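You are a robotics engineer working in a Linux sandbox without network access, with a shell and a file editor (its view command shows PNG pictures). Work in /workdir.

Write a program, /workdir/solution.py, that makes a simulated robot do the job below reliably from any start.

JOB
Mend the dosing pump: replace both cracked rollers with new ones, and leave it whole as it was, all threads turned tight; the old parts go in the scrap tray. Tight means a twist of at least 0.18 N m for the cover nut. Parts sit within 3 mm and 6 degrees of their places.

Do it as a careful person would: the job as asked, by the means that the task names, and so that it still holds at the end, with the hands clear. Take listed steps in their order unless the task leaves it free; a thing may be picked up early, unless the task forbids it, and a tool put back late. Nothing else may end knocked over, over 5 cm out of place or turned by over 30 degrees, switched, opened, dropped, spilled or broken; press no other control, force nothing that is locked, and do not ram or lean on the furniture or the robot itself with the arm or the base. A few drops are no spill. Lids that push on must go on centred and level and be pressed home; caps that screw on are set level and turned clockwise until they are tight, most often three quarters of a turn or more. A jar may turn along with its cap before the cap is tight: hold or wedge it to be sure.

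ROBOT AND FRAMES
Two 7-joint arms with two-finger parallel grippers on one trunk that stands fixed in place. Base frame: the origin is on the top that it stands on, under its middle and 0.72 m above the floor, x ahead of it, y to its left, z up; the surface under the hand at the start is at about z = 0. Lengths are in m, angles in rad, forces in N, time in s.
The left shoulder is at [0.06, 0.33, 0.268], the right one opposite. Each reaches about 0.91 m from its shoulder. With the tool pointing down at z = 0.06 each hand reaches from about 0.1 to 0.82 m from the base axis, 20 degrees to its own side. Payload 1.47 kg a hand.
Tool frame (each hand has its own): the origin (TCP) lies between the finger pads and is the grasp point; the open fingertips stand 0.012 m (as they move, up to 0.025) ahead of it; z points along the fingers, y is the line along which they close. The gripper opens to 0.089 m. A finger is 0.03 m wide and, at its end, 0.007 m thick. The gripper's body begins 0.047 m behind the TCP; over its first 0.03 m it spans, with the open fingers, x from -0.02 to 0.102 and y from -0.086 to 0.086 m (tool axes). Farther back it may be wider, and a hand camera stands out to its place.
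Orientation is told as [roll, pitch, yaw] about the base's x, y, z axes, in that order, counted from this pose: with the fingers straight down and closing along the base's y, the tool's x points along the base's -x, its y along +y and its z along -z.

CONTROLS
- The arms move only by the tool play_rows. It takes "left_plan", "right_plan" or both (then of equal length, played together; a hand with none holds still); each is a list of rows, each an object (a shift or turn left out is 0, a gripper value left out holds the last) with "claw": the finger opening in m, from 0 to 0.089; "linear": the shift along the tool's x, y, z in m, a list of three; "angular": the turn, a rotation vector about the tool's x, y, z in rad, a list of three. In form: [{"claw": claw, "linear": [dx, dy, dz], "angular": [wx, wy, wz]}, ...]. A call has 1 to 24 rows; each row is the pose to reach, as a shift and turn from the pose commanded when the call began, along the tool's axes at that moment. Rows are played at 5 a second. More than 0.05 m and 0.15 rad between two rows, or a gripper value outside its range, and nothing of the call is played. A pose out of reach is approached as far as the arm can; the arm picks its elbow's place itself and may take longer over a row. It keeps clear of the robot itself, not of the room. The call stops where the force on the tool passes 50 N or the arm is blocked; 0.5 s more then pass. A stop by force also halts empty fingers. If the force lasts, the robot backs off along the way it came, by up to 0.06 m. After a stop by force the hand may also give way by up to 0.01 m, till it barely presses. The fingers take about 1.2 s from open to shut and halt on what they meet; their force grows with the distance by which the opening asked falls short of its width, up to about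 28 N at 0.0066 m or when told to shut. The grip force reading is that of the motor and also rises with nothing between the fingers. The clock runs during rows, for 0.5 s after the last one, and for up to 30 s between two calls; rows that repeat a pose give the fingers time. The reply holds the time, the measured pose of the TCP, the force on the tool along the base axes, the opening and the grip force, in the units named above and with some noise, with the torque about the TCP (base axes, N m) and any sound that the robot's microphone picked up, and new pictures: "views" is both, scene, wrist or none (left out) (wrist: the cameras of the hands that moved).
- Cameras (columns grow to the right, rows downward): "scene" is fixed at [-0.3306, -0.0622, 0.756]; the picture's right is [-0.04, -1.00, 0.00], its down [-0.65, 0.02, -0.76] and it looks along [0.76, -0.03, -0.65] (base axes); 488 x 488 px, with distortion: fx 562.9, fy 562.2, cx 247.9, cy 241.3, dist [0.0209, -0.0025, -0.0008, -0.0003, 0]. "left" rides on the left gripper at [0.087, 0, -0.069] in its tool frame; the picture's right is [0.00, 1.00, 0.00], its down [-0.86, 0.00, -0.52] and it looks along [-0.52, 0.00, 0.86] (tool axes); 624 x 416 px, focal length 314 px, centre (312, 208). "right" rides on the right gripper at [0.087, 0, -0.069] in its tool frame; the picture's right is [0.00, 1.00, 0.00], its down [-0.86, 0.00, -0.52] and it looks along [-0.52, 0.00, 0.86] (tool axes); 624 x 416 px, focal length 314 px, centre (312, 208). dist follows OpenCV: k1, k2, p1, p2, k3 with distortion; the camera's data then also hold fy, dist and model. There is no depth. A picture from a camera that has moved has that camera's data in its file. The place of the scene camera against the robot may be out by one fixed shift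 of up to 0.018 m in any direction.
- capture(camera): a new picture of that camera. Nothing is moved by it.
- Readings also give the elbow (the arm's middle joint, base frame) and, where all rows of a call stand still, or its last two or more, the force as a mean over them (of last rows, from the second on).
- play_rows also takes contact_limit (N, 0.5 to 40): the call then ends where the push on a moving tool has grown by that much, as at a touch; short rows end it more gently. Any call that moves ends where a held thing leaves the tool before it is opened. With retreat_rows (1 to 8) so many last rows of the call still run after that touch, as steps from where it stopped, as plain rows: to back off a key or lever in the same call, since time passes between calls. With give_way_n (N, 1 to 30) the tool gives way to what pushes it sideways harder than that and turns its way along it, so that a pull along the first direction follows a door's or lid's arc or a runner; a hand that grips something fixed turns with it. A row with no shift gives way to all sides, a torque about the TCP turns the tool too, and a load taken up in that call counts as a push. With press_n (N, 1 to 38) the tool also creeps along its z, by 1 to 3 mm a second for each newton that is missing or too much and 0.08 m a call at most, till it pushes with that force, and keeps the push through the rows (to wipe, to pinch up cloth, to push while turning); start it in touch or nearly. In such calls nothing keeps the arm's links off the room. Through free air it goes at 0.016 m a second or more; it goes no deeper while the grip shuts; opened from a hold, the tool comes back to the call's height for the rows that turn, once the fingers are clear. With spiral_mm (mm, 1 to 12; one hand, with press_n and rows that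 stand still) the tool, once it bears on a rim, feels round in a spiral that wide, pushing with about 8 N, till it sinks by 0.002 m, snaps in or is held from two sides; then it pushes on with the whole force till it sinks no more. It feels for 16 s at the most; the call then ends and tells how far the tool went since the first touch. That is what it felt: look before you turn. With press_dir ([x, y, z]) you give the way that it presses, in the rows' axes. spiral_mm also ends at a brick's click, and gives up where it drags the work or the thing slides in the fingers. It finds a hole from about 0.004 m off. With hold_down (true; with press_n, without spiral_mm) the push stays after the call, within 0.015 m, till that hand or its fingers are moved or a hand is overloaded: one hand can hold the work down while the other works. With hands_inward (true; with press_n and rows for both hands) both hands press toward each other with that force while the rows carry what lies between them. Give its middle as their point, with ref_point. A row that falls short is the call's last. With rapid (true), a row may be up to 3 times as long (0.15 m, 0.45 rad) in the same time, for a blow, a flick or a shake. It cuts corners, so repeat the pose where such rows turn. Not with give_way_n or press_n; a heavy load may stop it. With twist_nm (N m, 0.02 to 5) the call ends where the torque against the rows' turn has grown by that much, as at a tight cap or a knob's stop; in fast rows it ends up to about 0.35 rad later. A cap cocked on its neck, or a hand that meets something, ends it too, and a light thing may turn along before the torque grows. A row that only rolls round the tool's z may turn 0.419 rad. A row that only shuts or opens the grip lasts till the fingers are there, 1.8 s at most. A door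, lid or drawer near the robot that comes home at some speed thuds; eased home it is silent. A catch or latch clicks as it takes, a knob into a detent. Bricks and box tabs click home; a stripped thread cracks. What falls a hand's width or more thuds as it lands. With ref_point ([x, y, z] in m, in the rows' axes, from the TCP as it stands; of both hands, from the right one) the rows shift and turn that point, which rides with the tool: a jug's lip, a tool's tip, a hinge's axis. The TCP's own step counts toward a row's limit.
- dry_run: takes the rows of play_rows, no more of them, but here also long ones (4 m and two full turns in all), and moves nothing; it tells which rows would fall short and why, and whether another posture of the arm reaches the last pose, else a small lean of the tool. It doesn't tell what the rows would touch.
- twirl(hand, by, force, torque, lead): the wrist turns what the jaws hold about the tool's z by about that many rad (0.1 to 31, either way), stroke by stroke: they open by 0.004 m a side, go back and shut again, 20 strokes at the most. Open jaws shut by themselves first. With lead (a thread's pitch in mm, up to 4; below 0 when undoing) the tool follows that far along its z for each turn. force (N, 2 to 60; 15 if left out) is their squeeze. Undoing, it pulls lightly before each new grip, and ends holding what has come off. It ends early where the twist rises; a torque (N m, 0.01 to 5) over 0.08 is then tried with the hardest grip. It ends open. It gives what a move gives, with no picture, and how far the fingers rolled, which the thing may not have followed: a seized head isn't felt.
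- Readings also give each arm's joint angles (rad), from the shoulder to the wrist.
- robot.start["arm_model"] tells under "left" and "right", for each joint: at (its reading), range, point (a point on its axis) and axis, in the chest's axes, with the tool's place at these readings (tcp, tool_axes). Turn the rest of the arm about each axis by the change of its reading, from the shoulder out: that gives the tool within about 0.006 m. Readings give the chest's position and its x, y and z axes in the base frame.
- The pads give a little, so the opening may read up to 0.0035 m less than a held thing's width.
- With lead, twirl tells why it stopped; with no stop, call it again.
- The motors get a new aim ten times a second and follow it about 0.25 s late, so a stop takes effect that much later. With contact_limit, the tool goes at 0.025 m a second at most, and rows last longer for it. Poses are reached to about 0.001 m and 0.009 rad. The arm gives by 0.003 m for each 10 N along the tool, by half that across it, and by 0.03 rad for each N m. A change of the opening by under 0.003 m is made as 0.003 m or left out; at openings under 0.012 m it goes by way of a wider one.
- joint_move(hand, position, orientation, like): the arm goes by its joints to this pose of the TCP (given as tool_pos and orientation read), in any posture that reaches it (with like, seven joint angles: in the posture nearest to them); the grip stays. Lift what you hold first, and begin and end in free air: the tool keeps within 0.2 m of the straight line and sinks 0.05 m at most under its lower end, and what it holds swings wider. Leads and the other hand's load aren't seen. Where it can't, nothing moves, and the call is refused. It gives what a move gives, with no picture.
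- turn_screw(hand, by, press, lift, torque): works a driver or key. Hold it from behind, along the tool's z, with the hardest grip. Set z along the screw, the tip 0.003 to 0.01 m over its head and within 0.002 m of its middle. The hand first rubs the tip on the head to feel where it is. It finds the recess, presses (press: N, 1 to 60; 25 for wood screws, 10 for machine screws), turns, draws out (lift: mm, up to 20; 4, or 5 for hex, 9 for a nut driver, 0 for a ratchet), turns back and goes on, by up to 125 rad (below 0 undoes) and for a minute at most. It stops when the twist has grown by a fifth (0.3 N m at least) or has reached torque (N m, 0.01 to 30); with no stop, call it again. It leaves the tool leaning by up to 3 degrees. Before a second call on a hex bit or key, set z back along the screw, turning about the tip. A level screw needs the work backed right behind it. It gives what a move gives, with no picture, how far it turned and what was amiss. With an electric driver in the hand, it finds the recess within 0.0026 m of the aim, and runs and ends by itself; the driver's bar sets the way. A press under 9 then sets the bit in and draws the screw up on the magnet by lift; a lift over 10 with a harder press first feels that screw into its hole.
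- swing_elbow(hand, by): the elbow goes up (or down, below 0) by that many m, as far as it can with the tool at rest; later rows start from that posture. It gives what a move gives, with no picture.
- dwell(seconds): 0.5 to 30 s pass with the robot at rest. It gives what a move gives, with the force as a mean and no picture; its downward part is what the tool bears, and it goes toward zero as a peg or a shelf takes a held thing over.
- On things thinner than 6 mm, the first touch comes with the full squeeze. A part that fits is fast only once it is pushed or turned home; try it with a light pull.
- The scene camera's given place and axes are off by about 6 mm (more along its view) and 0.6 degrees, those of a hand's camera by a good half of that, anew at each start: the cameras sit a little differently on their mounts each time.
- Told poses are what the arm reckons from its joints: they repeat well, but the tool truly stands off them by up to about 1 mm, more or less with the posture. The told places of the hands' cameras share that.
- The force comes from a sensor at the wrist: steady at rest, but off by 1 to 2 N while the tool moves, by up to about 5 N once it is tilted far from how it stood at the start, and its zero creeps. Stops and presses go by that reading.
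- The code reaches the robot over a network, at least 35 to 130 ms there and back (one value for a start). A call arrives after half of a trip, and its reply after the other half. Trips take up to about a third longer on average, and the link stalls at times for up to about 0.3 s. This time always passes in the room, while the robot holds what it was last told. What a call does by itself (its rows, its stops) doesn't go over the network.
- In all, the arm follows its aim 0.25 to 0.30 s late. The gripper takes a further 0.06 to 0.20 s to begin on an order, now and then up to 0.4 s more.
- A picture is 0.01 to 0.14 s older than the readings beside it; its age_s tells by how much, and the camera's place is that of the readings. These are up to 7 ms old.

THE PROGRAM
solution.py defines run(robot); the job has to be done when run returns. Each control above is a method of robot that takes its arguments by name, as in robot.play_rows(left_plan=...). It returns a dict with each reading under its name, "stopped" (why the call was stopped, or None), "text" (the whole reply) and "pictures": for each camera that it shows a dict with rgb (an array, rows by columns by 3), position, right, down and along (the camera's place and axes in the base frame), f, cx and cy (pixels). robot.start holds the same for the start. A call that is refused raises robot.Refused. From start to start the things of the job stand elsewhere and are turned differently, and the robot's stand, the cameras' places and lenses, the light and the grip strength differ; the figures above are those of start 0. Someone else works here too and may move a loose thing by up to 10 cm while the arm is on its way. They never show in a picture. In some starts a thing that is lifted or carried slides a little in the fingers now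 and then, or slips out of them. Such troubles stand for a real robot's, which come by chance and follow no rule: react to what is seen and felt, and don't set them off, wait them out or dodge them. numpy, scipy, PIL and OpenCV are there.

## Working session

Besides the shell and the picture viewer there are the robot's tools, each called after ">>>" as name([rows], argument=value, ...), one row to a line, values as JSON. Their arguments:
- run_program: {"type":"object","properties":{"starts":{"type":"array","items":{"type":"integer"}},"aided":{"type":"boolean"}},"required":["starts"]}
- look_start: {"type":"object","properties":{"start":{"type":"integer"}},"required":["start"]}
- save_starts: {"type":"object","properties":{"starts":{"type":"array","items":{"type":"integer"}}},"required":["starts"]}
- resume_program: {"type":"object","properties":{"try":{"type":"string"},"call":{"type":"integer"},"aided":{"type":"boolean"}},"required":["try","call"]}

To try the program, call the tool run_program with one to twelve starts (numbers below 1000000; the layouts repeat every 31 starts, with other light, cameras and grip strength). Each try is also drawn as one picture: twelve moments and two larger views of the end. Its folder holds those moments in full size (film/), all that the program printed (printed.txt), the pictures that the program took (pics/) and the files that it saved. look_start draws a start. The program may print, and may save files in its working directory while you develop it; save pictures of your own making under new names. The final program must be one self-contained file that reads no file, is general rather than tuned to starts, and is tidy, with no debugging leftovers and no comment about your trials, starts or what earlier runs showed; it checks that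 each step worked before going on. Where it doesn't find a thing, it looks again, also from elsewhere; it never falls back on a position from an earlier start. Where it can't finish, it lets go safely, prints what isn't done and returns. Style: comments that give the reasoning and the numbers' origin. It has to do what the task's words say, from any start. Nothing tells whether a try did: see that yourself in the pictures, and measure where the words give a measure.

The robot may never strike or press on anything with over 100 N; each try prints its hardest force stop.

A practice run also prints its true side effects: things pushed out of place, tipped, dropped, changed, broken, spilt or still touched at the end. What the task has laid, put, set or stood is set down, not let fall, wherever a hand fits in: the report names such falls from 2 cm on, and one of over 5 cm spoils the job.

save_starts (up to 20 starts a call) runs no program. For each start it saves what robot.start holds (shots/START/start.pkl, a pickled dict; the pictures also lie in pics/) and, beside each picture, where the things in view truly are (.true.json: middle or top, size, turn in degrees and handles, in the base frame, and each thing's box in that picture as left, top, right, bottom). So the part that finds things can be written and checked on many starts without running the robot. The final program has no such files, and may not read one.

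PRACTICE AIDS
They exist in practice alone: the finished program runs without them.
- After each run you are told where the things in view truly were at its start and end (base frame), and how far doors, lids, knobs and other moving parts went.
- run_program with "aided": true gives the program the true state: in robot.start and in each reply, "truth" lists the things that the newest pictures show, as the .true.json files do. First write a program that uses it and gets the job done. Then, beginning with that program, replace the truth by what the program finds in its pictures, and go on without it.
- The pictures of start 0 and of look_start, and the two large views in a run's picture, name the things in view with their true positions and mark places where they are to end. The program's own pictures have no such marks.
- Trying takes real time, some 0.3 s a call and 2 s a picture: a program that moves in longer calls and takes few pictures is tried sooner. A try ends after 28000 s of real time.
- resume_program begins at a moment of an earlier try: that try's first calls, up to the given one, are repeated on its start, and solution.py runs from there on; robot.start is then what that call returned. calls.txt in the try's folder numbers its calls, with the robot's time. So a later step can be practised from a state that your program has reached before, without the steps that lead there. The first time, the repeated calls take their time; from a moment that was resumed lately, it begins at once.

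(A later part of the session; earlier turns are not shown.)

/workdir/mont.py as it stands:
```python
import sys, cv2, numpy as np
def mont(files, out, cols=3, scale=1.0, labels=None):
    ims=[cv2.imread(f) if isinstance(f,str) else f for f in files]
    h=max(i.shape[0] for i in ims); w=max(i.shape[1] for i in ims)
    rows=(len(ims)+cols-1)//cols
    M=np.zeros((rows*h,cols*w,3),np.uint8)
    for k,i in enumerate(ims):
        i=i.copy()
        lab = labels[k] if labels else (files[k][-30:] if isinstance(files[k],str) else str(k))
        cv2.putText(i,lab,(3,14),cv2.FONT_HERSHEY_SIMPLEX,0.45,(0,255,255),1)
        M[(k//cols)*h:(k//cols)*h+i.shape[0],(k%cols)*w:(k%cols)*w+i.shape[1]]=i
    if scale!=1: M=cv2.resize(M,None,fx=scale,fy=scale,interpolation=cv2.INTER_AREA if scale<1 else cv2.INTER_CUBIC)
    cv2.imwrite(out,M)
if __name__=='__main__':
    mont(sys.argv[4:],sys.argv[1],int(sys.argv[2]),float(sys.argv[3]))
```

View /workdir/v/a.png

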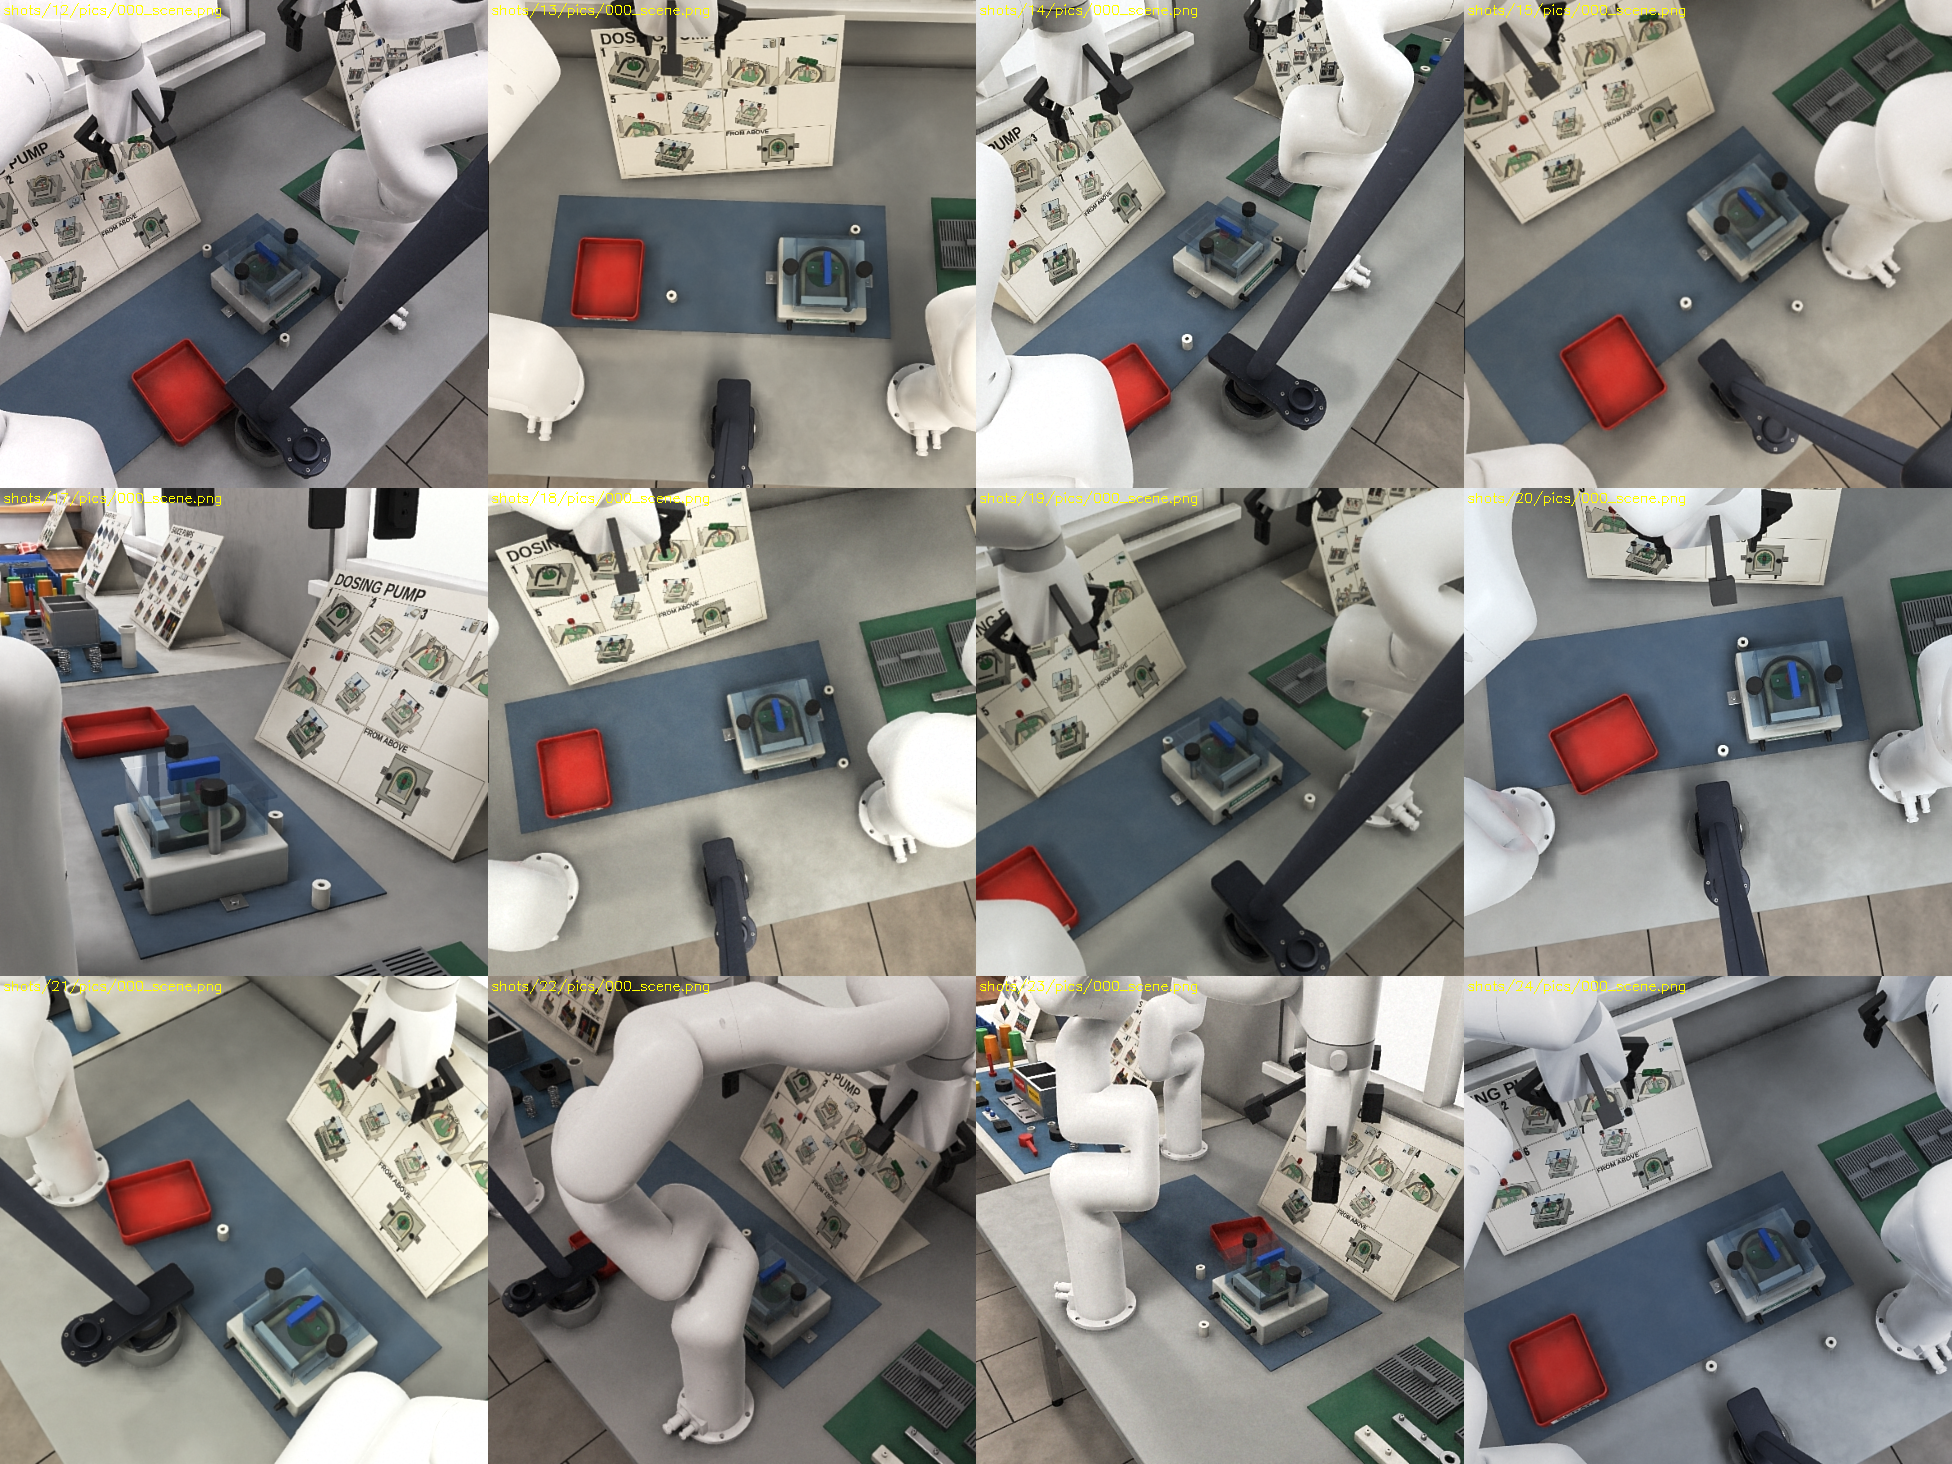

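```bash
cd /workdir && mkdir -p dev && cat > dev/lib0.py <<'EOF'
import numpy as np, cv2, pickle
from scipy.spatial.transform import Rotation as Rot
R0=np.diag([-1.,1.,-1.])
def ori2R(o): return Rot.from_euler('xyz',o).as_matrix()@R0
def R2ori(R): return Rot.from_matrix(R@R0).as_euler('xyz')
def Rdown(yaw,pitch=0,roll=0): return ori2R([roll,pitch,yaw])
class Arm:
    def __init__(s,robot,side):
        s.r=robot; s.side=side; s.last=robot.start; s.n=0
    def upd(s,rep):
        s.last=rep; return rep
    @property
    def p(s): return np.array(s.last[s.side+'_tool_pos'],float)
    @property
    def R(s): return ori2R(s.last[s.side+'_orientation'])
    def g(s,k): return s.last[s.side+'_'+k]
    def show(s,tag=''):
        L=s.last
        print(tag,'t=%.1f'%L['t'],'p',s.g('tool_pos'),'o',s.g('orientation'),'F',s.g('contact_force'),'T',s.g('ft_torque'),'w',s.g('grip_width'),'gf',s.g('grasp_force'),'q',s.g('joint angles'),'stop',L['stopped'], [l for l in L['text'].split('\n') if not l.startswith(('left_','right_','chest','t:'))])
    def rows(s,rows,**kw):
        return s.upd(s.r.play_rows(**{s.side+'_plan':rows},**kw))
    def move(s,p=None,R=None,claw=None,step=0.035,astep=0.14,hold=0,**kw):
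        p=s.p if p is None else np.array(p,float); R=s.R if R is None else R
        while True:
            p0,Rc=s.p,s.R
            d=Rc.T@(p-p0); w=Rot.from_matrix(Rc.T@R).as_rotvec()
            n=max(1,int(np.ceil(max(np.linalg.norm(d)/step,np.linalg.norm(w)/astep))))
            m=min(n,24-hold)
            rows=[{'linear':list(d*(i+1)/n),'angular':list(w*(i+1)/n)} for i in range(m)]
            rows+= [dict(rows[-1]) for _ in range(hold)]
            if claw is not None:
                for r in rows: r['claw']=claw
            rep=s.rows(rows,**kw)
            if m==n or rep['stopped']: return rep
    def grip(s,w,n=1,**kw):
        return s.rows([{'claw':w}]*n,**kw)
    def snap(s,name=None):
        rep=s.r.capture(camera=s.side)
        pic=rep['pictures'][s.side]
        if name: pickle.dump({'pic':pic,'truth':rep.get('truth'),'p':s.p,'R':s.R},open(name+'.pkl','wb'))
        return pic
EOF
cat > dev/e1.py <<'EOF'
def run(robot):
    L=Arm(robot,'left'); R=Arm(robot,'right')
    # leaflet
    for y in (0.10,-0.10):
        L.move([0.42,y,0.30],Rdown(0,-0.3)); L.show(); L.snap('leaf%d'%(y>0))
    L.move([0.40,0.0,0.22],Rdown(0,-0.3)); L.show(); L.snap('leaf2')
    L.move([0.40,-0.1,0.22],Rdown(0,-0.3)); L.show(); L.snap('leaf3')
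    L.move([0.35,0.25,0.33],Rdown(0)); L.show()
    R.move([0.29,-0.15,0.22],Rdown(0)); R.show(); R.snap('p0')
    R.move([0.272,-0.15,0.16],Rdown(0)); R.show(); R.snap('p1')
    R.move([0.272,-0.15,0.22],Rdown(0)); R.show()
    R.move([0.272,-0.15,0.16],Rdown(1.57)); R.show(); R.snap('p2')
    R.move([0.272,-0.15,0.22],Rdown(1.57)); R.show()
    R.move([0.272,-0.15,0.22],Rdown(0)); R.show()
    R.move([0.22,-0.15,0.2],Rdown(0,0.54)); R.show(); R.snap('p3')
    print(robot.capture(camera='scene').keys())
EOF
cat dev/lib0.py dev/e1.py > solution.py
```

```text
(no output)
```

>>> run_program(starts=[2], aided=true)

```text
start 2: the program ran to its end; ended at 21 s after 21 calls; force stops 0; side effects: none; picture: runs/003_start2/film.png
truly, at the start (base frame, m): pump tube middle [0.26, -0.15, 0.063], turned -90.0 degrees; roller middle [0.179, -0.009, 0.015], turned 63.0 degrees; roller middle [0.24, 0.106, 0.015], turned -109.0 degrees; rotor bar middle [0.272, -0.15, 0.082], turned -90.0 degrees; pump cover middle [0.262, -0.15, 0.088], turned -90.0 degrees; rotor cap middle [0.272, -0.15, 0.094], turned -90.0 degrees; cover nut middle [0.262, -0.088, 0.118], turned -90.0 degrees; cover nut middle [0.262, -0.212, 0.118], turned -90.0 degrees; cracked roller middle [0.272, -0.171, 0.065], turned -90.0 degrees; scrap top [0.255, 0.24, 0.007], turned -90.0 degrees; leaflet middle [0.553, -0.011, 0.133], turned -87.0 degrees; scrap screen middle [0.348, -0.442, 0.017], turned 1.0 degrees; scrap tray middle [0.255, 0.24, 0.018], turned -90.0 degrees
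truly, at the end (base frame, m): pump tube middle [0.26, -0.15, 0.063], turned -90.0 degrees; roller middle [0.179, -0.009, 0.015], turned 63.0 degrees; roller middle [0.24, 0.106, 0.015], turned -109.0 degrees; rotor bar middle [0.272, -0.15, 0.082], turned -90.0 degrees; pump cover middle [0.262, -0.15, 0.088], turned -90.0 degrees; rotor cap middle [0.272, -0.15, 0.094], turned -90.0 degrees; cover nut middle [0.262, -0.088, 0.118], turned -90.0 degrees; cover nut middle [0.262, -0.212, 0.118], turned -90.0 degrees; cracked roller middle [0.272, -0.129, 0.065], turned -90.0 degrees; cracked roller middle [0.272, -0.171, 0.065], turned -90.0 degrees; scrap top [0.255, 0.24, 0.007], turned -90.0 degrees; scrap tray middle [0.255, 0.24, 0.018], turned -90.0 degrees; scrap screen middle [0.348, -0.442, 0.017], turned 1.0 degrees; leaflet middle [0.553, -0.011, 0.133], turned -87.0 degrees
302, 0.002] F [0.2, 0.3, 0.3] T [-0.06, 0.04, -0.02] w 0.0888 gf 0.0 q [0.794, -0.11, 0.058, 2.255, -0.3, 0.815, -2.101] stop None ["left joints allow a turn about the tool's z of: [0.873, -5.236]"]
 t=5.8 p [0.4003, -0.1004, 0.2187] o [0.012, -0.298, -0.007] F [0.3, 0.0, 0.2] T [-0.03, 0.07, -0.01] w 0.0888 gf 0.0 q [0.857, 0.162, 0.14, 1.927, -0.349, 0.927, -1.96] stop None ["left joints allow a turn about the tool's z of: [1.047, -5.061]"]
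 t=8.8 p [0.3498, 0.2512, 0.3286] o [-0.007, 0.002, -0.004] F [0.2, 0.1, 0.3] T [-0.02, 0.03, 0.0] w 0.0888 gf 0.0 q [0.672, -0.646, -0.293, 2.293, -0.168, 1.473, -2.693] stop None ["left joints allow a turn about the tool's z of: [1.745, -6.283]"]
 t=10.6 p [0.2899, -0.1499, 0.22] o [-0.003, -0.002, 0.0] F [-0.1, 0.0, 0.2] T [0.01, -0.01, -0.01] w 0.0888 gf 0.1 q [1.351, -0.75, -0.578, 2.597, -0.408, 1.237, -2.094] stop None ["right joints allow a turn about the tool's z of: [6.283, -1.745]"]
 t=11.6 p [0.272, -0.1501, 0.1604] o [0.0, 0.0, 0.0] F [-0.1, 0.0, 0.3] T [0.0, -0.02, 0.0] w 0.0888 gf 0.0 q [1.328, -0.724, -0.609, 2.763, -0.452, 1.054, -2.059] stop None ["right joints allow a turn about the tool's z of: [6.283, -1.571]"]
 t=12.6 p [0.2714, -0.15, 0.2201] o [0.002, -0.003, 0.0] F [-0.2, 0.0, 0.1] T [0.0, -0.02, -0.01] w 0.0888 gf 0.1 q [1.349, -0.806, -0.538, 2.637, -0.401, 1.257, -2.054] stop None ["right joints allow a turn about the tool's z of: [6.283, -1.92]"]
 t=15.6 p [0.2726, -0.1495, 0.1592] o [0.005, -0.002, 1.573] F [0.0, -0.1, 0.3] T [0.02, -0.01, -0.01] w 0.0888 gf 0.0 q [2.068, -1.489, -1.059, 2.663, -1.068, 1.721, -3.063] stop None ["right joints allow a turn about the tool's z of: [6.283, 0.0]"]
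 t=16.6 p [0.2718, -0.1503, 0.2199] o [0.0, -0.002, 1.569] F [-0.2, -0.2, 0.0] T [0.03, -0.03, -0.01] w 0.0888 gf 0.0 q [2.162, -1.484, -0.892, 2.541, -0.941, 1.855, -3.023] stop None ["right joints allow a turn about the tool's z of: [6.283, -0.349]"]
 t=19.6 p [0.2721, -0.1499, 0.2206] o [-0.005, 0.0, 0.0] F [-0.2, -0.1, 0.0] T [0.02, -0.03, -0.01] w 0.0888 gf 0.0 q [1.892, -1.169, -0.855, 2.576, -0.768, 1.569, -1.665] stop None ["right joints allow a turn about the tool's z of: [6.283, -1.92]"]
 t=20.9 p [0.2196, -0.1498, 0.2] o [0.002, 0.538, 0.002] F [0.6, -0.4, 0.2] T [0.04, 0.07, -0.03] w 0.0888 gf 0.0 q [1.993, -1.208, -1.141, 2.484, -0.487, 1.618, -1.738] stop None ["right joints allow a turn about the tool's z of: [5.585, -1.92]"]
dict_keys(['stopped', 'text', 'taken', 'truth', 'pictures'])
```

```bash
cd /workdir && ls -R runs/003_start2 | head -60; cat runs/003_start2/calls.txt | head; python3 - <<'EOF'
import pickle,cv2,numpy as np
from mont import mont
def L(n): return cv2.cvtColor(pickle.load(open(f'runs/003_start2/{n}.pkl','rb'))['pic']['rgb'],cv2.COLOR_RGB2BGR)
mont([cv2.rotate(L(n),cv2.ROTATE_180) for n in ['leaf1','leaf0','leaf2','leaf3']],'v/a.png',2,1.5)
mont([L(n) for n in ['p0','p1','p2','p3']],'v/b.png',2,1.5)
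EOF
```

```text
runs/003_start2:
calls.txt
film
film.png
leaf0.pkl
leaf1.pkl
leaf2.pkl
leaf3.pkl
p0.pkl
p1.pkl
p2.pkl
p3.pkl
pics
printed.txt
solution.py

runs/003_start2/film:
00_0s.png
01_0s.png
02_6s.png
03_6s.png
04_12s.png
05_12s.png
06_17s.png
07_17s.png
08_21s.png
09_21s.png
10_21s.png
11_21s.png

runs/003_start2/pics:
000_left.json
000_left.png
000_right.json
000_right.png
000_scene.json
000_scene.png
002_left.json
002_left.png
004_left.json
004_left.png
006_left.json
006_left.png
009_left.json
009_left.png
012_right.json
012_right.png
015_right.json
015_right.png
018_right.json
018_right.png
023_right.json
023_right.png
024_scene.json
024_scene.png
1 1.3 s play_rows
2 1.4 s capture
3 3.1 s play_rows
4 3.2 s capture
5 4.6 s play_rows
6 4.6 s capture
7 5.8 s play_rows
8 5.9 s capture
9 8.8 s play_rows
10 10.6 s play_rows
```

View /workdir/v/a.png

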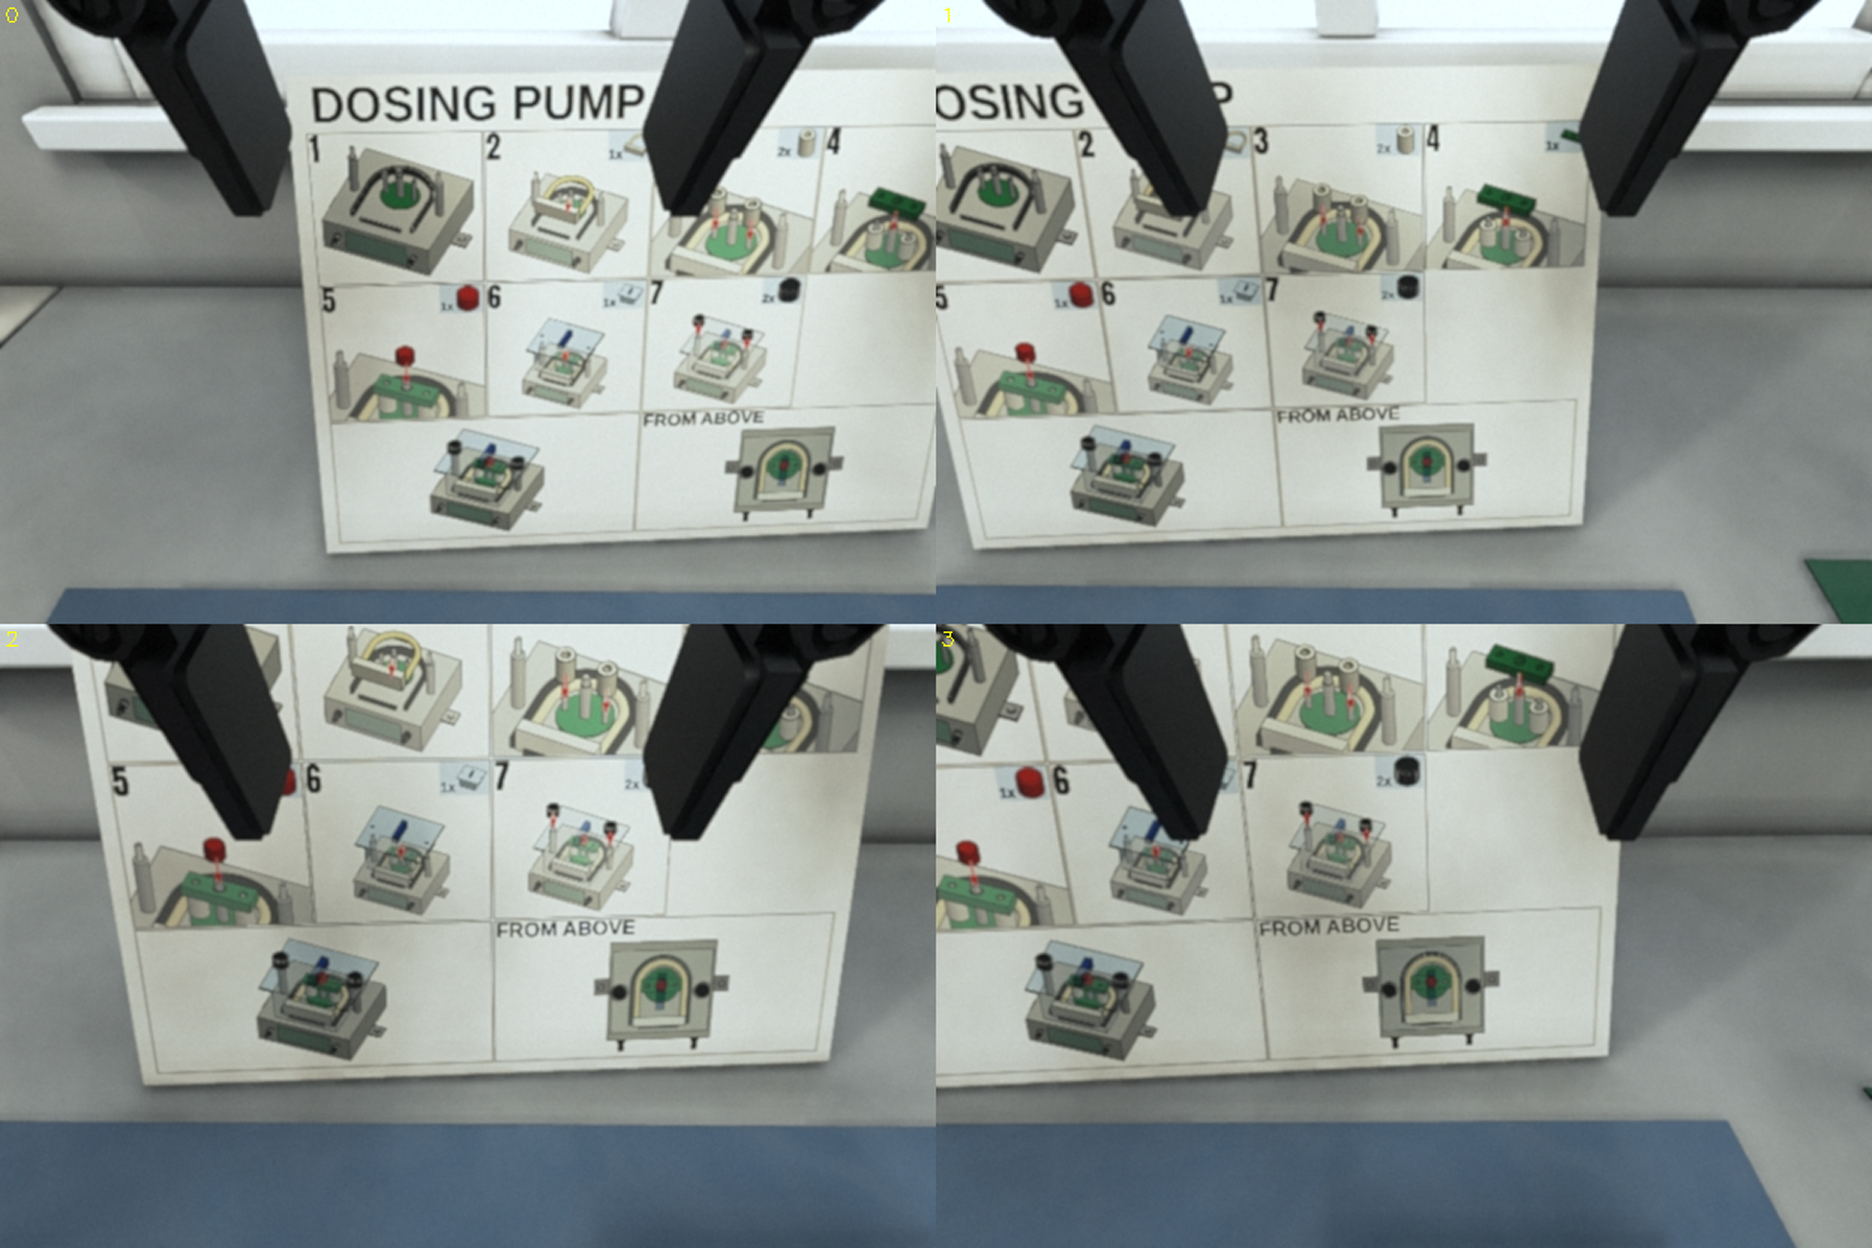

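View /workdir/v/b.png

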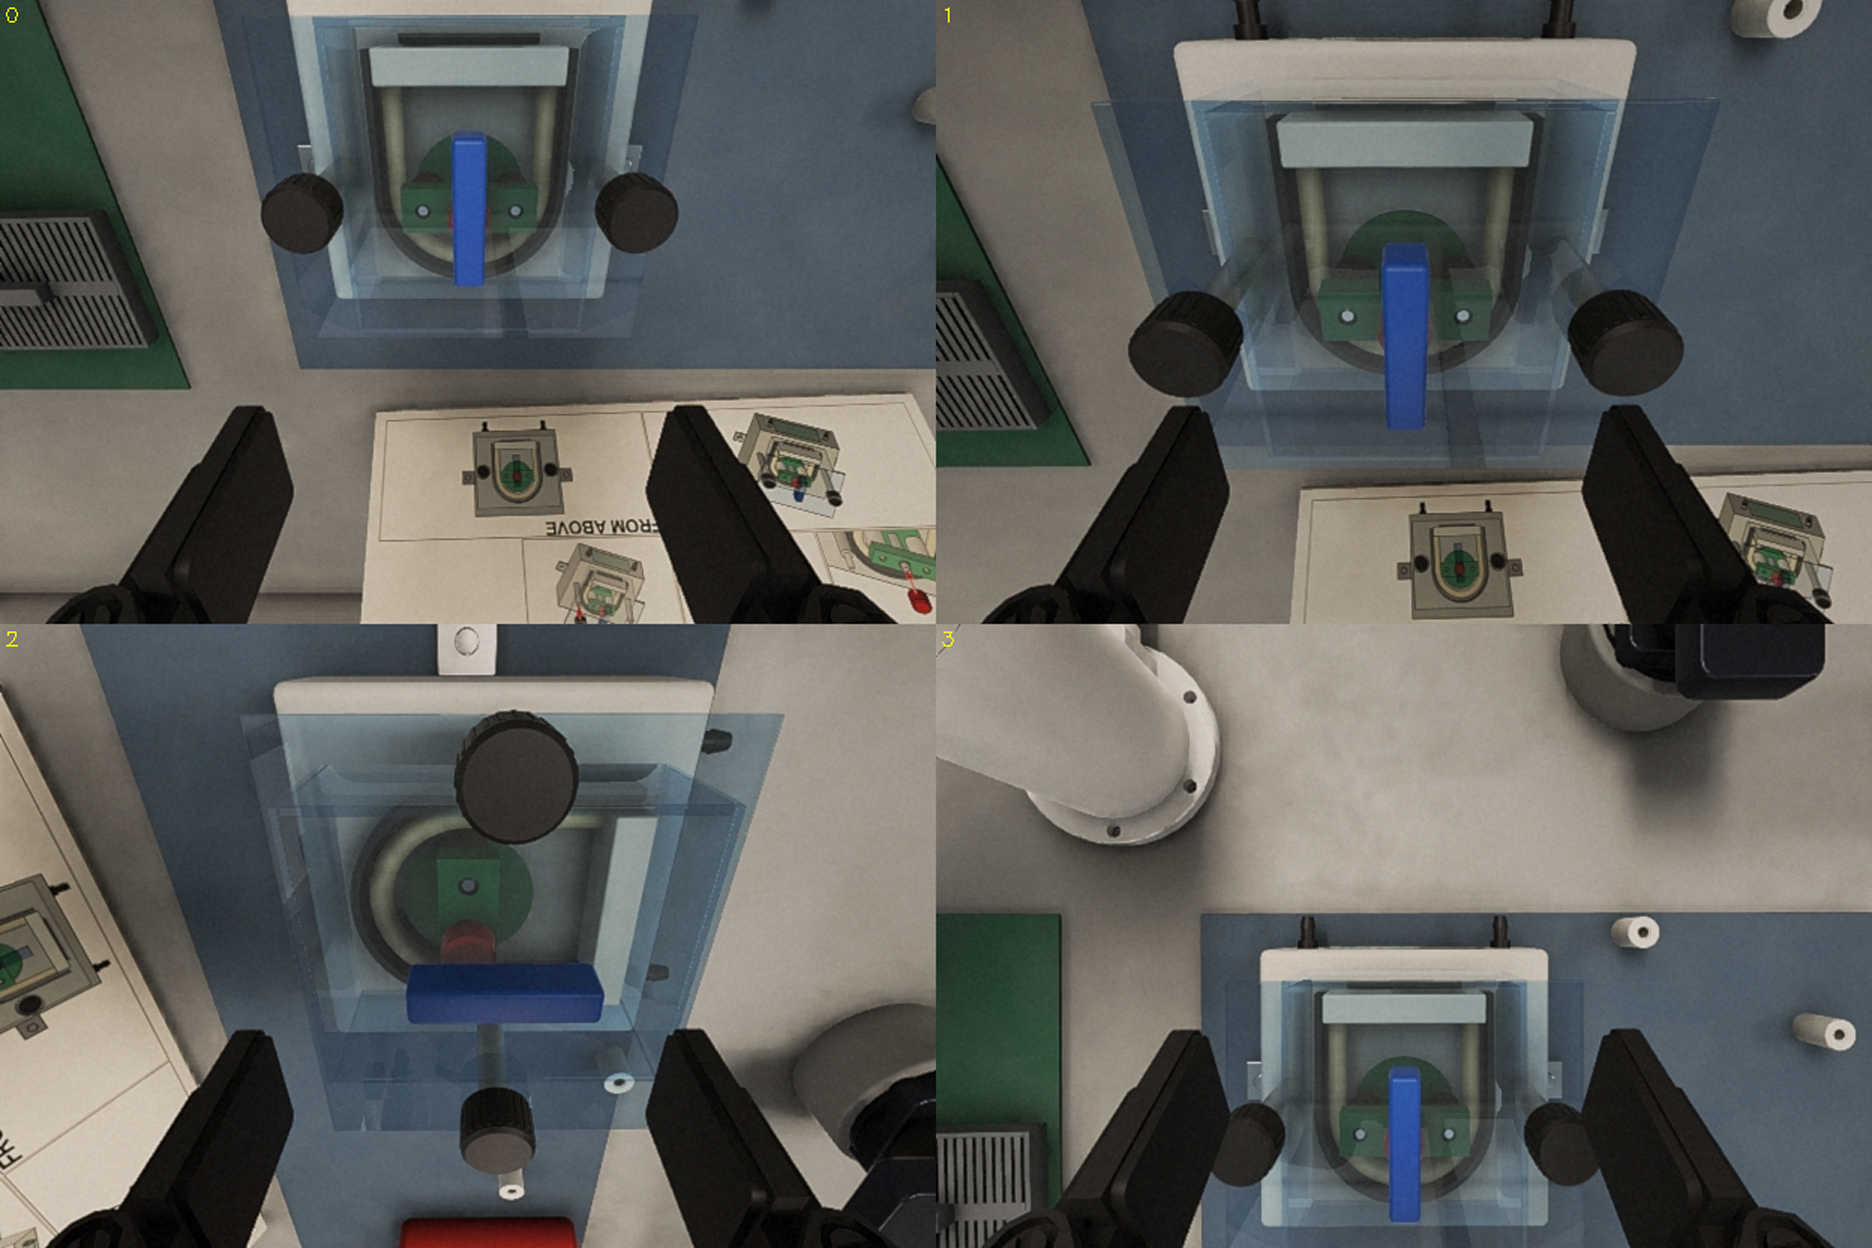

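```bash
cd /workdir && cat > dev/e2.py <<'EOF'
def tr(rep,names):
    for t in rep.get('truth',[]) if isinstance(rep.get('truth'),list) else rep['truth']['things']:
        if t['name'] in names: print('   ',t['name'],t.get('centre'),t.get('yaw'),t.get('tilt'))
def run(robot):
    A=Arm(robot,'left'); B=Arm(robot,'right')
    B.move([0.35,-0.50,0.33],Rdown(0))
    A.move([0.262,-0.088,0.22],Rdown(0),claw=0.05); A.show()
    A.move([0.262,-0.088,0.137],Rdown(0),claw=0.05,step=0.015); A.show(); A.snap('n0')
    for k in range(3):
        A.upd(robot.twirl(hand='left',by=-12,force=30,lead=-1.5)); A.show('twirl')
        print(A.last['text'][-400:])
        A.snap('n%d'%(k+1)); tr(robot.capture(camera='scene'),['cover nut'])
        if A.g('grip_width')<0.028: break
EOF
cat dev/lib0.py dev/e2.py > solution.py
```

```text
(no output)
```

>>> run_program(starts=[2], aided=true)

```text
start 2: the program ran to its end; ended at 181 s after 13 calls; force stops 0; side effects: none; picture: runs/004_start2/film.png
truly, at the start (base frame, m): pump tube middle [0.26, -0.15, 0.063], turned -90.0 degrees; roller middle [0.179, -0.009, 0.015], turned 63.0 degrees; roller middle [0.24, 0.106, 0.015], turned -109.0 degrees; rotor bar middle [0.272, -0.15, 0.082], turned -90.0 degrees; pump cover middle [0.262, -0.15, 0.088], turned -90.0 degrees; rotor cap middle [0.272, -0.15, 0.094], turned -90.0 degrees; cover nut middle [0.262, -0.088, 0.118], turned -90.0 degrees; cover nut middle [0.262, -0.212, 0.118], turned -90.0 degrees; cracked roller middle [0.272, -0.171, 0.065], turned -90.0 degrees; scrap top [0.255, 0.24, 0.007], turned -90.0 degrees; leaflet middle [0.553, -0.011, 0.133], turned -87.0 degrees; scrap screen middle [0.348, -0.442, 0.017], turned 1.0 degrees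; scrap tray middle [0.255, 0.24, 0.018], turned -90.0 degrees
truly, at the end (base frame, m): pump tube middle [0.26, -0.15, 0.063], turned -90.0 degrees; roller middle [0.179, -0.009, 0.015], turned 63.0 degrees; roller middle [0.24, 0.106, 0.015], turned -109.0 degrees; rotor bar middle [0.272, -0.15, 0.082], turned -90.0 degrees; pump cover middle [0.262, -0.15, 0.088], turned -90.0 degrees; rotor cap middle [0.272, -0.15, 0.094], turned -90.0 degrees; cover nut middle [0.262, -0.088, 0.124], turned 173.0 degrees; cover nut middle [0.262, -0.212, 0.118], turned -90.0 degrees; cracked roller middle [0.272, -0.129, 0.065], turned -90.0 degrees; cracked roller middle [0.272, -0.171, 0.065], turned -90.0 degrees; scrap top [0.255, 0.24, 0.007], turned -90.0 degrees; leaflet middle [0.553, -0.011, 0.133], turned -87.0 degrees; scrap screen middle [0.348, -0.442, 0.017], turned 1.0 degrees; scrap screen middle [0.35, -0.603, 0.017], turned -1.0 degrees; rinse arm middle [0.257, -0.565, 0.014], turned -90.0 degrees; scrap tray middle [0.255, 0.24, 0.018], turned -90.0 degrees
02, 1.077, -2.021] stop None ["left joints allow a turn about the tool's z of: [0.873, -5.061]"]
 t=6.7 p [0.2627, -0.0879, 0.1371] o [0.0, 0.0, -0.002] F [0.3, 0.0, 0.3] T [0.01, 0.04, 0.01] w 0.0499 gf 0.1 q [0.967, 0.099, 0.155, 2.201, -0.021, 0.841, -2.007] stop None ["left joints allow a turn about the tool's z of: [1.047, -5.061]"]
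twirl t=60.3 p [0.2622, -0.088, 0.1394] o [0.011, -0.002, 2.578] F [0.0, 0.1, 0.0] T [-0.01, -0.01, -0.01] w 0.0392 gf 0.1 q [0.784, 0.098, 0.337, 2.203, -0.03, 0.843, 0.576] stop None ['fingers rolled: -12.008', 'strokes: 5']
ct_force: [-0.2, -0.1, 0.3]
right_mean force: [-0.12, -0.08, 0.21]
right_ft_torque: [0.02, -0.03, -0.01]
right_grip_width: 0.0888
right_grasp_force: 0.0
right_joint angles: [1.012, -1.117, -0.84, 2.128, -0.771, 1.852, -2.847]
right_elbow: [-0.038, -0.561, 0.4279]
chest position: [0.0002, 0.0, 0.2681]
chest axes: [[1.0, 0.0, 0.0], [0.0, 1.0, 0.0], [0.0, 0.0, 1.0]]
fingers rolled: -12.008
strokes: 5
    cover nut [0.262, -0.088, 0.12] -122.0 0
    cover nut [0.262, -0.212, 0.118] -90.0 0
twirl t=126.4 p [0.2619, -0.0877, 0.1423] o [0.016, 0.002, 2.013] F [0.1, 0.2, 0.1] T [-0.03, -0.01, -0.01] w 0.0392 gf 0.1 q [0.628, 0.099, 0.494, 2.199, -0.042, 0.853, 0.017] stop None ['fingers rolled: -12.008', 'strokes: 6']
ntact_force: [-0.2, 0.0, 0.3]
right_mean force: [-0.08, -0.05, 0.3]
right_ft_torque: [0.01, -0.03, -0.01]
right_grip_width: 0.0888
right_grasp_force: 0.0
right_joint angles: [1.012, -1.117, -0.84, 2.128, -0.77, 1.852, -2.847]
right_elbow: [-0.038, -0.561, 0.4279]
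chest position: [0.0002, 0.0, 0.2681]
chest axes: [[1.0, 0.0, 0.0], [0.0, 1.0, 0.0], [0.0, 0.0, 1.0]]
fingers rolled: -12.008
strokes: 6
    cover nut [0.262, -0.088, 0.122] -155.0 0
    cover nut [0.262, -0.212, 0.118] -90.0 0
twirl t=180.8 p [0.2619, -0.0873, 0.1445] o [-0.003, -0.014, -1.684] F [0.2, 0.2, -0.1] T [-0.03, 0.0, 0.01] w 0.0392 gf 0.1 q [0.723, 0.086, 0.398, 2.204, -0.031, 0.848, 2.597] stop None ['fingers rolled: -12.008', 'strokes: 5']
ntact_force: [-0.1, 0.0, 0.1]
right_mean force: [-0.12, -0.02, 0.21]
right_ft_torque: [0.0, -0.03, -0.02]
right_grip_width: 0.0888
right_grasp_force: 0.1
right_joint angles: [1.012, -1.117, -0.84, 2.128, -0.77, 1.852, -2.847]
right_elbow: [-0.038, -0.561, 0.4279]
chest position: [0.0002, 0.0, 0.2681]
chest axes: [[1.0, 0.0, 0.0], [0.0, 1.0, 0.0], [0.0, 0.0, 1.0]]
fingers rolled: -12.008
strokes: 5
    cover nut [0.262, -0.088, 0.124] 173.0 0
    cover nut [0.262, -0.212, 0.118] -90.0 0
```

```bash
cd /workdir; cat runs/004_start2/calls.txt; cat > dev/e2.py <<'EOF'
def tr(rep,names):
    for t in rep.get('truth',[]) if isinstance(rep.get('truth'),list) else rep['truth']['things']:
        if t['name'] in names: print('   ',t['name'],t.get('centre'),t.get('yaw'),t.get('tilt'))
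def run(robot):
    A=Arm(robot,'left'); B=Arm(robot,'right')
    for k in range(3):
        A.upd(robot.twirl(hand='left',by=-18,force=30,lead=-1.0)); A.show('twirl')
        A.snap('n%d'%(k+1)); tr(robot.capture(camera='scene'),['cover nut'])
        if A.g('grip_width')<0.028: break
    A.move(A.p+[0,0,0.03],step=0.01); A.show(); A.snap('n5');tr(robot.capture(camera='scene'),['cover nut'])
EOF
cat dev/lib0.py dev/e2.py > solution.py
```

```text
1 2.7 s play_rows
2 4.9 s play_rows
3 6.7 s play_rows
4 6.7 s capture
5 60.3 s twirl
6 60.4 s capture
7 60.4 s capture
8 126.4 s twirl
9 126.5 s capture
10 126.5 s capture
11 180.8 s twirl
12 180.9 s capture
13 180.9 s capture
```

>>> resume_program(try="runs/004_start2", call=11, aided=true)

```text
start 2: the program ran to its end; ended at 200 s after 6 calls; force stops 0; side effects: dp nut is still touched; picture: runs/005_start2/film.png
truly, at the start (base frame, m): pump tube middle [0.26, -0.15, 0.063], turned -90.0 degrees; roller middle [0.179, -0.009, 0.015], turned 63.0 degrees; roller middle [0.24, 0.106, 0.015], turned -109.0 degrees; rotor bar middle [0.272, -0.15, 0.082], turned -90.0 degrees; pump cover middle [0.262, -0.15, 0.088], turned -90.0 degrees; rotor cap middle [0.272, -0.15, 0.094], turned -90.0 degrees; cover nut middle [0.262, -0.088, 0.118], turned -90.0 degrees; cover nut middle [0.262, -0.212, 0.118], turned -90.0 degrees; cracked roller middle [0.272, -0.171, 0.065], turned -90.0 degrees; scrap top [0.255, 0.24, 0.007], turned -90.0 degrees; leaflet middle [0.553, -0.011, 0.133], turned -87.0 degrees; scrap screen middle [0.348, -0.442, 0.017], turned 1.0 degrees; scrap tray middle [0.255, 0.24, 0.018], turned -90.0 degrees
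truly, at the end (base frame, m): pump tube middle [0.26, -0.15, 0.063], turned -90.0 degrees; roller middle [0.179, -0.009, 0.015], turned 63.0 degrees; roller middle [0.24, 0.106, 0.015], turned -109.0 degrees; rotor bar middle [0.272, -0.15, 0.082], turned -90.0 degrees; pump cover middle [0.262, -0.15, 0.088], turned -90.0 degrees; rotor cap middle [0.272, -0.15, 0.094], turned -90.0 degrees; cover nut middle [0.262, -0.088, 0.16], turned -7.0 degrees; cover nut middle [0.262, -0.212, 0.118], turned -90.0 degrees; cracked roller middle [0.272, -0.129, 0.065], turned -90.0 degrees; cracked roller middle [0.272, -0.171, 0.065], turned -90.0 degrees; scrap top [0.255, 0.24, 0.007], turned -90.0 degrees; leaflet middle [0.553, -0.011, 0.133], turned -87.0 degrees; scrap screen middle [0.348, -0.442, 0.017], turned 1.0 degrees; scrap screen middle [0.35, -0.603, 0.017], turned -1.0 degrees; rinse arm middle [0.257, -0.565, 0.014], turned -90.0 degrees; wash arm middle [0.193, -0.56, 0.016], turned -90.0 degrees
twirl t=198.2 p [0.2614, -0.0887, 0.1508] o [0.0, -0.012, -1.687] F [0.0, 0.4, -0.3] T [-0.08, -0.03, 0.0] w 0.0259 gf 27.8 q [0.716, 0.079, 0.41, 2.194, -0.033, 0.866, 2.599] stop it has come off its thread and is still held ['fingers rolled: -3.142', 'strokes: 2', 'stopped: it has come off its thread and is still held']
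    cover nut [0.262, -0.088, 0.13] -7.0 1
    cover nut [0.262, -0.212, 0.118] -90.0 0
 t=199.6 p [0.2614, -0.0888, 0.1804] o [0.0, -0.012, -1.687] F [0.0, 0.4, -0.6] T [-0.06, -0.02, -0.01] w 0.0259 gf 27.7 q [0.712, 0.033, 0.412, 2.152, -0.009, 0.951, 2.581] stop None ["left joints allow a turn about the tool's z of: [5.585, -0.349]"]
    cover nut [0.262, -0.088, 0.16] -7.0 1
    cover nut [0.262, -0.212, 0.118] -90.0 0
```

```bash
cd /workdir; cat runs/005_start2/calls.txt | tail -8; cat > dev/e2.py <<'EOF'
def tr(rep,names):
    for t in rep.get('truth',[]) if isinstance(rep.get('truth'),list) else rep['truth']['things']:
        if t['name'] in names: print('   ',t['name'],t.get('centre'),t.get('yaw'),t.get('tilt'))
def run(robot):
    A=Arm(robot,'left'); B=Arm(robot,'right')
    A.move([0.35,0.08,0.2],Rdown(0)); A.show()
    A.move([0.35,0.08,0.05],Rdown(0)); A.show()
    A.move([0.35,0.08,0.02],step=0.004,contact_limit=3); A.show('touch')
    A.grip(0.045); A.show()
    A.move([0.35,0.08,0.2],Rdown(0)); A.show()
    A.move([0.262,-0.212,0.2],Rdown(0)); A.show(); A.snap('a0')
    A.move([0.262,-0.212,0.137],Rdown(0),step=0.015); A.show()
    for k in range(3):
        A.upd(robot.twirl(hand='left',by=-30,force=30,lead=-1.0)); A.show('twirl')
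        if A.g('grip_width')<0.028: break
    A.move(A.p+[0,0,0.05],step=0.02); A.show()
    A.move([0.35,0.02,0.2],Rdown(0)); A.show()
    A.move([0.35,0.02,0.05],Rdown(0)); A.show()
    A.move([0.35,0.02,0.02],step=0.004,contact_limit=3); A.show('touch')
    A.grip(0.045); A.show()
    A.move([0.35,0.02,0.2],Rdown(0)); A.show()
    A.move([0.262,-0.15,0.2],Rdown(0)); A.show(); A.snap('a1')
    A.move([0.262,-0.15,0.137],Rdown(0),step=0.015,claw=0.035); A.show(); A.snap('a2')
    A.grip(0.0); A.show('grip'); 
    A.move([0.262,-0.15,0.16],step=0.004); A.show(); A.snap('a3')
    A.move([0.262,-0.15,0.24],step=0.01,hold=3); A.show(); A.snap('a4');tr(robot.capture(camera='scene'),['cover nut','pump cover'])
EOF
cat dev/lib0.py dev/e2.py > solution.py
```

```text
10 126.5 s capture
11 180.8 s twirl
12 198.2 s twirl
13 198.3 s capture
14 198.4 s capture
15 199.6 s play_rows
16 199.6 s capture
17 199.7 s capture
```

>>> resume_program(try="runs/005_start2", call=15, aided=true)

```text
start 2: the program did not end by itself; ended at 35677 s after 46262 calls; force stops 0; side effects: none; picture: runs/006_start2/film.png
truly, at the start (base frame, m): pump tube middle [0.26, -0.15, 0.063], turned -90.0 degrees; roller middle [0.179, -0.009, 0.015], turned 63.0 degrees; roller middle [0.24, 0.106, 0.015], turned -109.0 degrees; rotor bar middle [0.272, -0.15, 0.082], turned -90.0 degrees; pump cover middle [0.262, -0.15, 0.088], turned -90.0 degrees; rotor cap middle [0.272, -0.15, 0.094], turned -90.0 degrees; cover nut middle [0.262, -0.088, 0.118], turned -90.0 degrees; cover nut middle [0.262, -0.212, 0.118], turned -90.0 degrees; cracked roller middle [0.272, -0.171, 0.065], turned -90.0 degrees; scrap top [0.255, 0.24, 0.007], turned -90.0 degrees; leaflet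 middle [0.553, -0.011, 0.133], turned -87.0 degrees; scrap screen middle [0.348, -0.442, 0.017], turned 1.0 degrees; scrap tray middle [0.255, 0.24, 0.018], turned -90.0 degrees
truly, at the end (base frame, m): pump tube middle [0.26, -0.15, 0.063], turned -90.0 degrees; roller middle [0.179, -0.009, 0.015], turned 63.0 degrees; roller middle [0.24, 0.106, 0.015], turned -109.0 degrees; rotor bar middle [0.272, -0.15, 0.082], turned -90.0 degrees; pump cover middle [0.262, -0.15, 0.088], turned -90.0 degrees; rotor cap middle [0.272, -0.15, 0.094], turned -90.0 degrees; cover nut middle [0.349, 0.08, 0.012], turned 90.0 degrees; cover nut middle [0.262, -0.212, 0.118], turned -90.0 degrees; cracked roller middle [0.272, -0.171, 0.065], turned -90.0 degrees; scrap top [0.255, 0.24, 0.007], turned -90.0 degrees; leaflet middle [0.553, -0.011, 0.133], turned -87.0 degrees; scrap tray middle [0.255, 0.24, 0.018], turned -90.0 degrees; scrap screen middle [0.348, -0.442, 0.017], turned 1.0 degrees; scrap screen middle [0.35, -0.603, 0.017], turned -1.0 degrees; rinse arm middle [0.257, -0.565, 0.014], turned -90.0 degrees
ints allow a turn about the tool's z of: [6.283, 0.0]"]
 t=215.7 p [0.3422, 0.0562, 0.2023] o [0.002, -0.004, 0.005] F [0.3, 0.3, -0.2] T [-0.05, 0.02, -0.01] w 0.0 gf 22.8 q [-0.88, -1.253, 1.164, 2.253, 1.066, 1.662, 3.065] stop None ["left hand out of reach, approached as far as the arm can: row 1 (row 1: the arm would meet the robot's body; short by 0.031 m and 0.0 rad)", "left joints allow a turn about the tool's z of: [6.283, 0.0]"]
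touch t=233.6 p [0.3462, 0.0388, 0.1116] o [0.002, -0.004, 0.005] F [0.3, 0.4, -0.1] T [-0.07, 0.03, -0.01] w 0.0 gf 22.6 q [-0.885, -1.314, 1.395, 2.318, 1.264, 1.52, 3.07] stop None ["left hand out of reach, approached as far as the arm can: row 1 (row 1: the arm would meet the robot's body; short by 0.004 m and 0.0 rad)", "left joints allow a turn about the tool's z of: [6.283, 0.0]"]
 t=235.1 p [0.3463, 0.0388, 0.1116] o [0.001, -0.004, -0.002] F [0.4, 0.3, -0.1] T [-0.06, 0.04, 0.0] w 0.0448 gf 0.2 q [-0.887, -1.325, 1.391, 2.318, 1.269, 1.529, 3.061] stop None ["left joints allow a turn about the tool's z of: [6.283, 0.0]"]
 t=235.9 p [0.3463, 0.0388, 0.1116] o [0.001, -0.004, -0.002] F [0.4, 0.4, -0.1] T [-0.08, 0.04, 0.0] w 0.0448 gf 0.0 q [-0.887, -1.325, 1.391, 2.318, 1.269, 1.529, 3.061] stop None ["left hand out of reach, approached as far as the arm can: row 1 (row 1: the arm would meet the robot's body; short by 0.03 m and 0.0 rad)", "left joints allow a turn about the tool's z of: [6.283, 0.0]"]
 t=236.7 p [0.3463, 0.0388, 0.1116] o [0.001, -0.004, -0.002] F [0.3, 0.4, -0.1] T [-0.07, 0.03, -0.01] w 0.0448 gf 0.0 q [-0.887, -1.325, 1.391, 2.318, 1.269, 1.529, 3.061] stop None ["left hand out of reach, approached as far as the arm can: row 1 (row 1: the arm would meet the robot's body; short by 0.032 m and 0.0 rad)", "left joints allow a turn about the tool's z of: [6.283, 0.0]"]
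 t=238.1 p [0.3463, 0.0388, 0.1115] o [0.001, -0.004, -0.002] F [0.3, 0.4, -0.1] T [-0.07, 0.03, 0.0] w 0.0347 gf 0.0 q [-0.887, -1.325, 1.391, 2.318, 1.269, 1.529, 3.061] stop None ["left hand out of reach, approached as far as the arm can: row 1 (row 1: the arm would meet the robot's body; short by 0.015 m and 0.0 rad)", "left joints allow a turn about the tool's z of: [6.283, 0.0]"]
grip t=239.5 p [0.3463, 0.0388, 0.1115] o [0.001, -0.004, -0.002] F [0.3, 0.5, -0.1] T [-0.09, 0.03, -0.01] w 0.0 gf 22.0 q [-0.887, -1.325, 1.391, 2.318, 1.269, 1.529, 3.061] stop None ["left joints allow a turn about the tool's z of: [6.283, 0.0]"]
```

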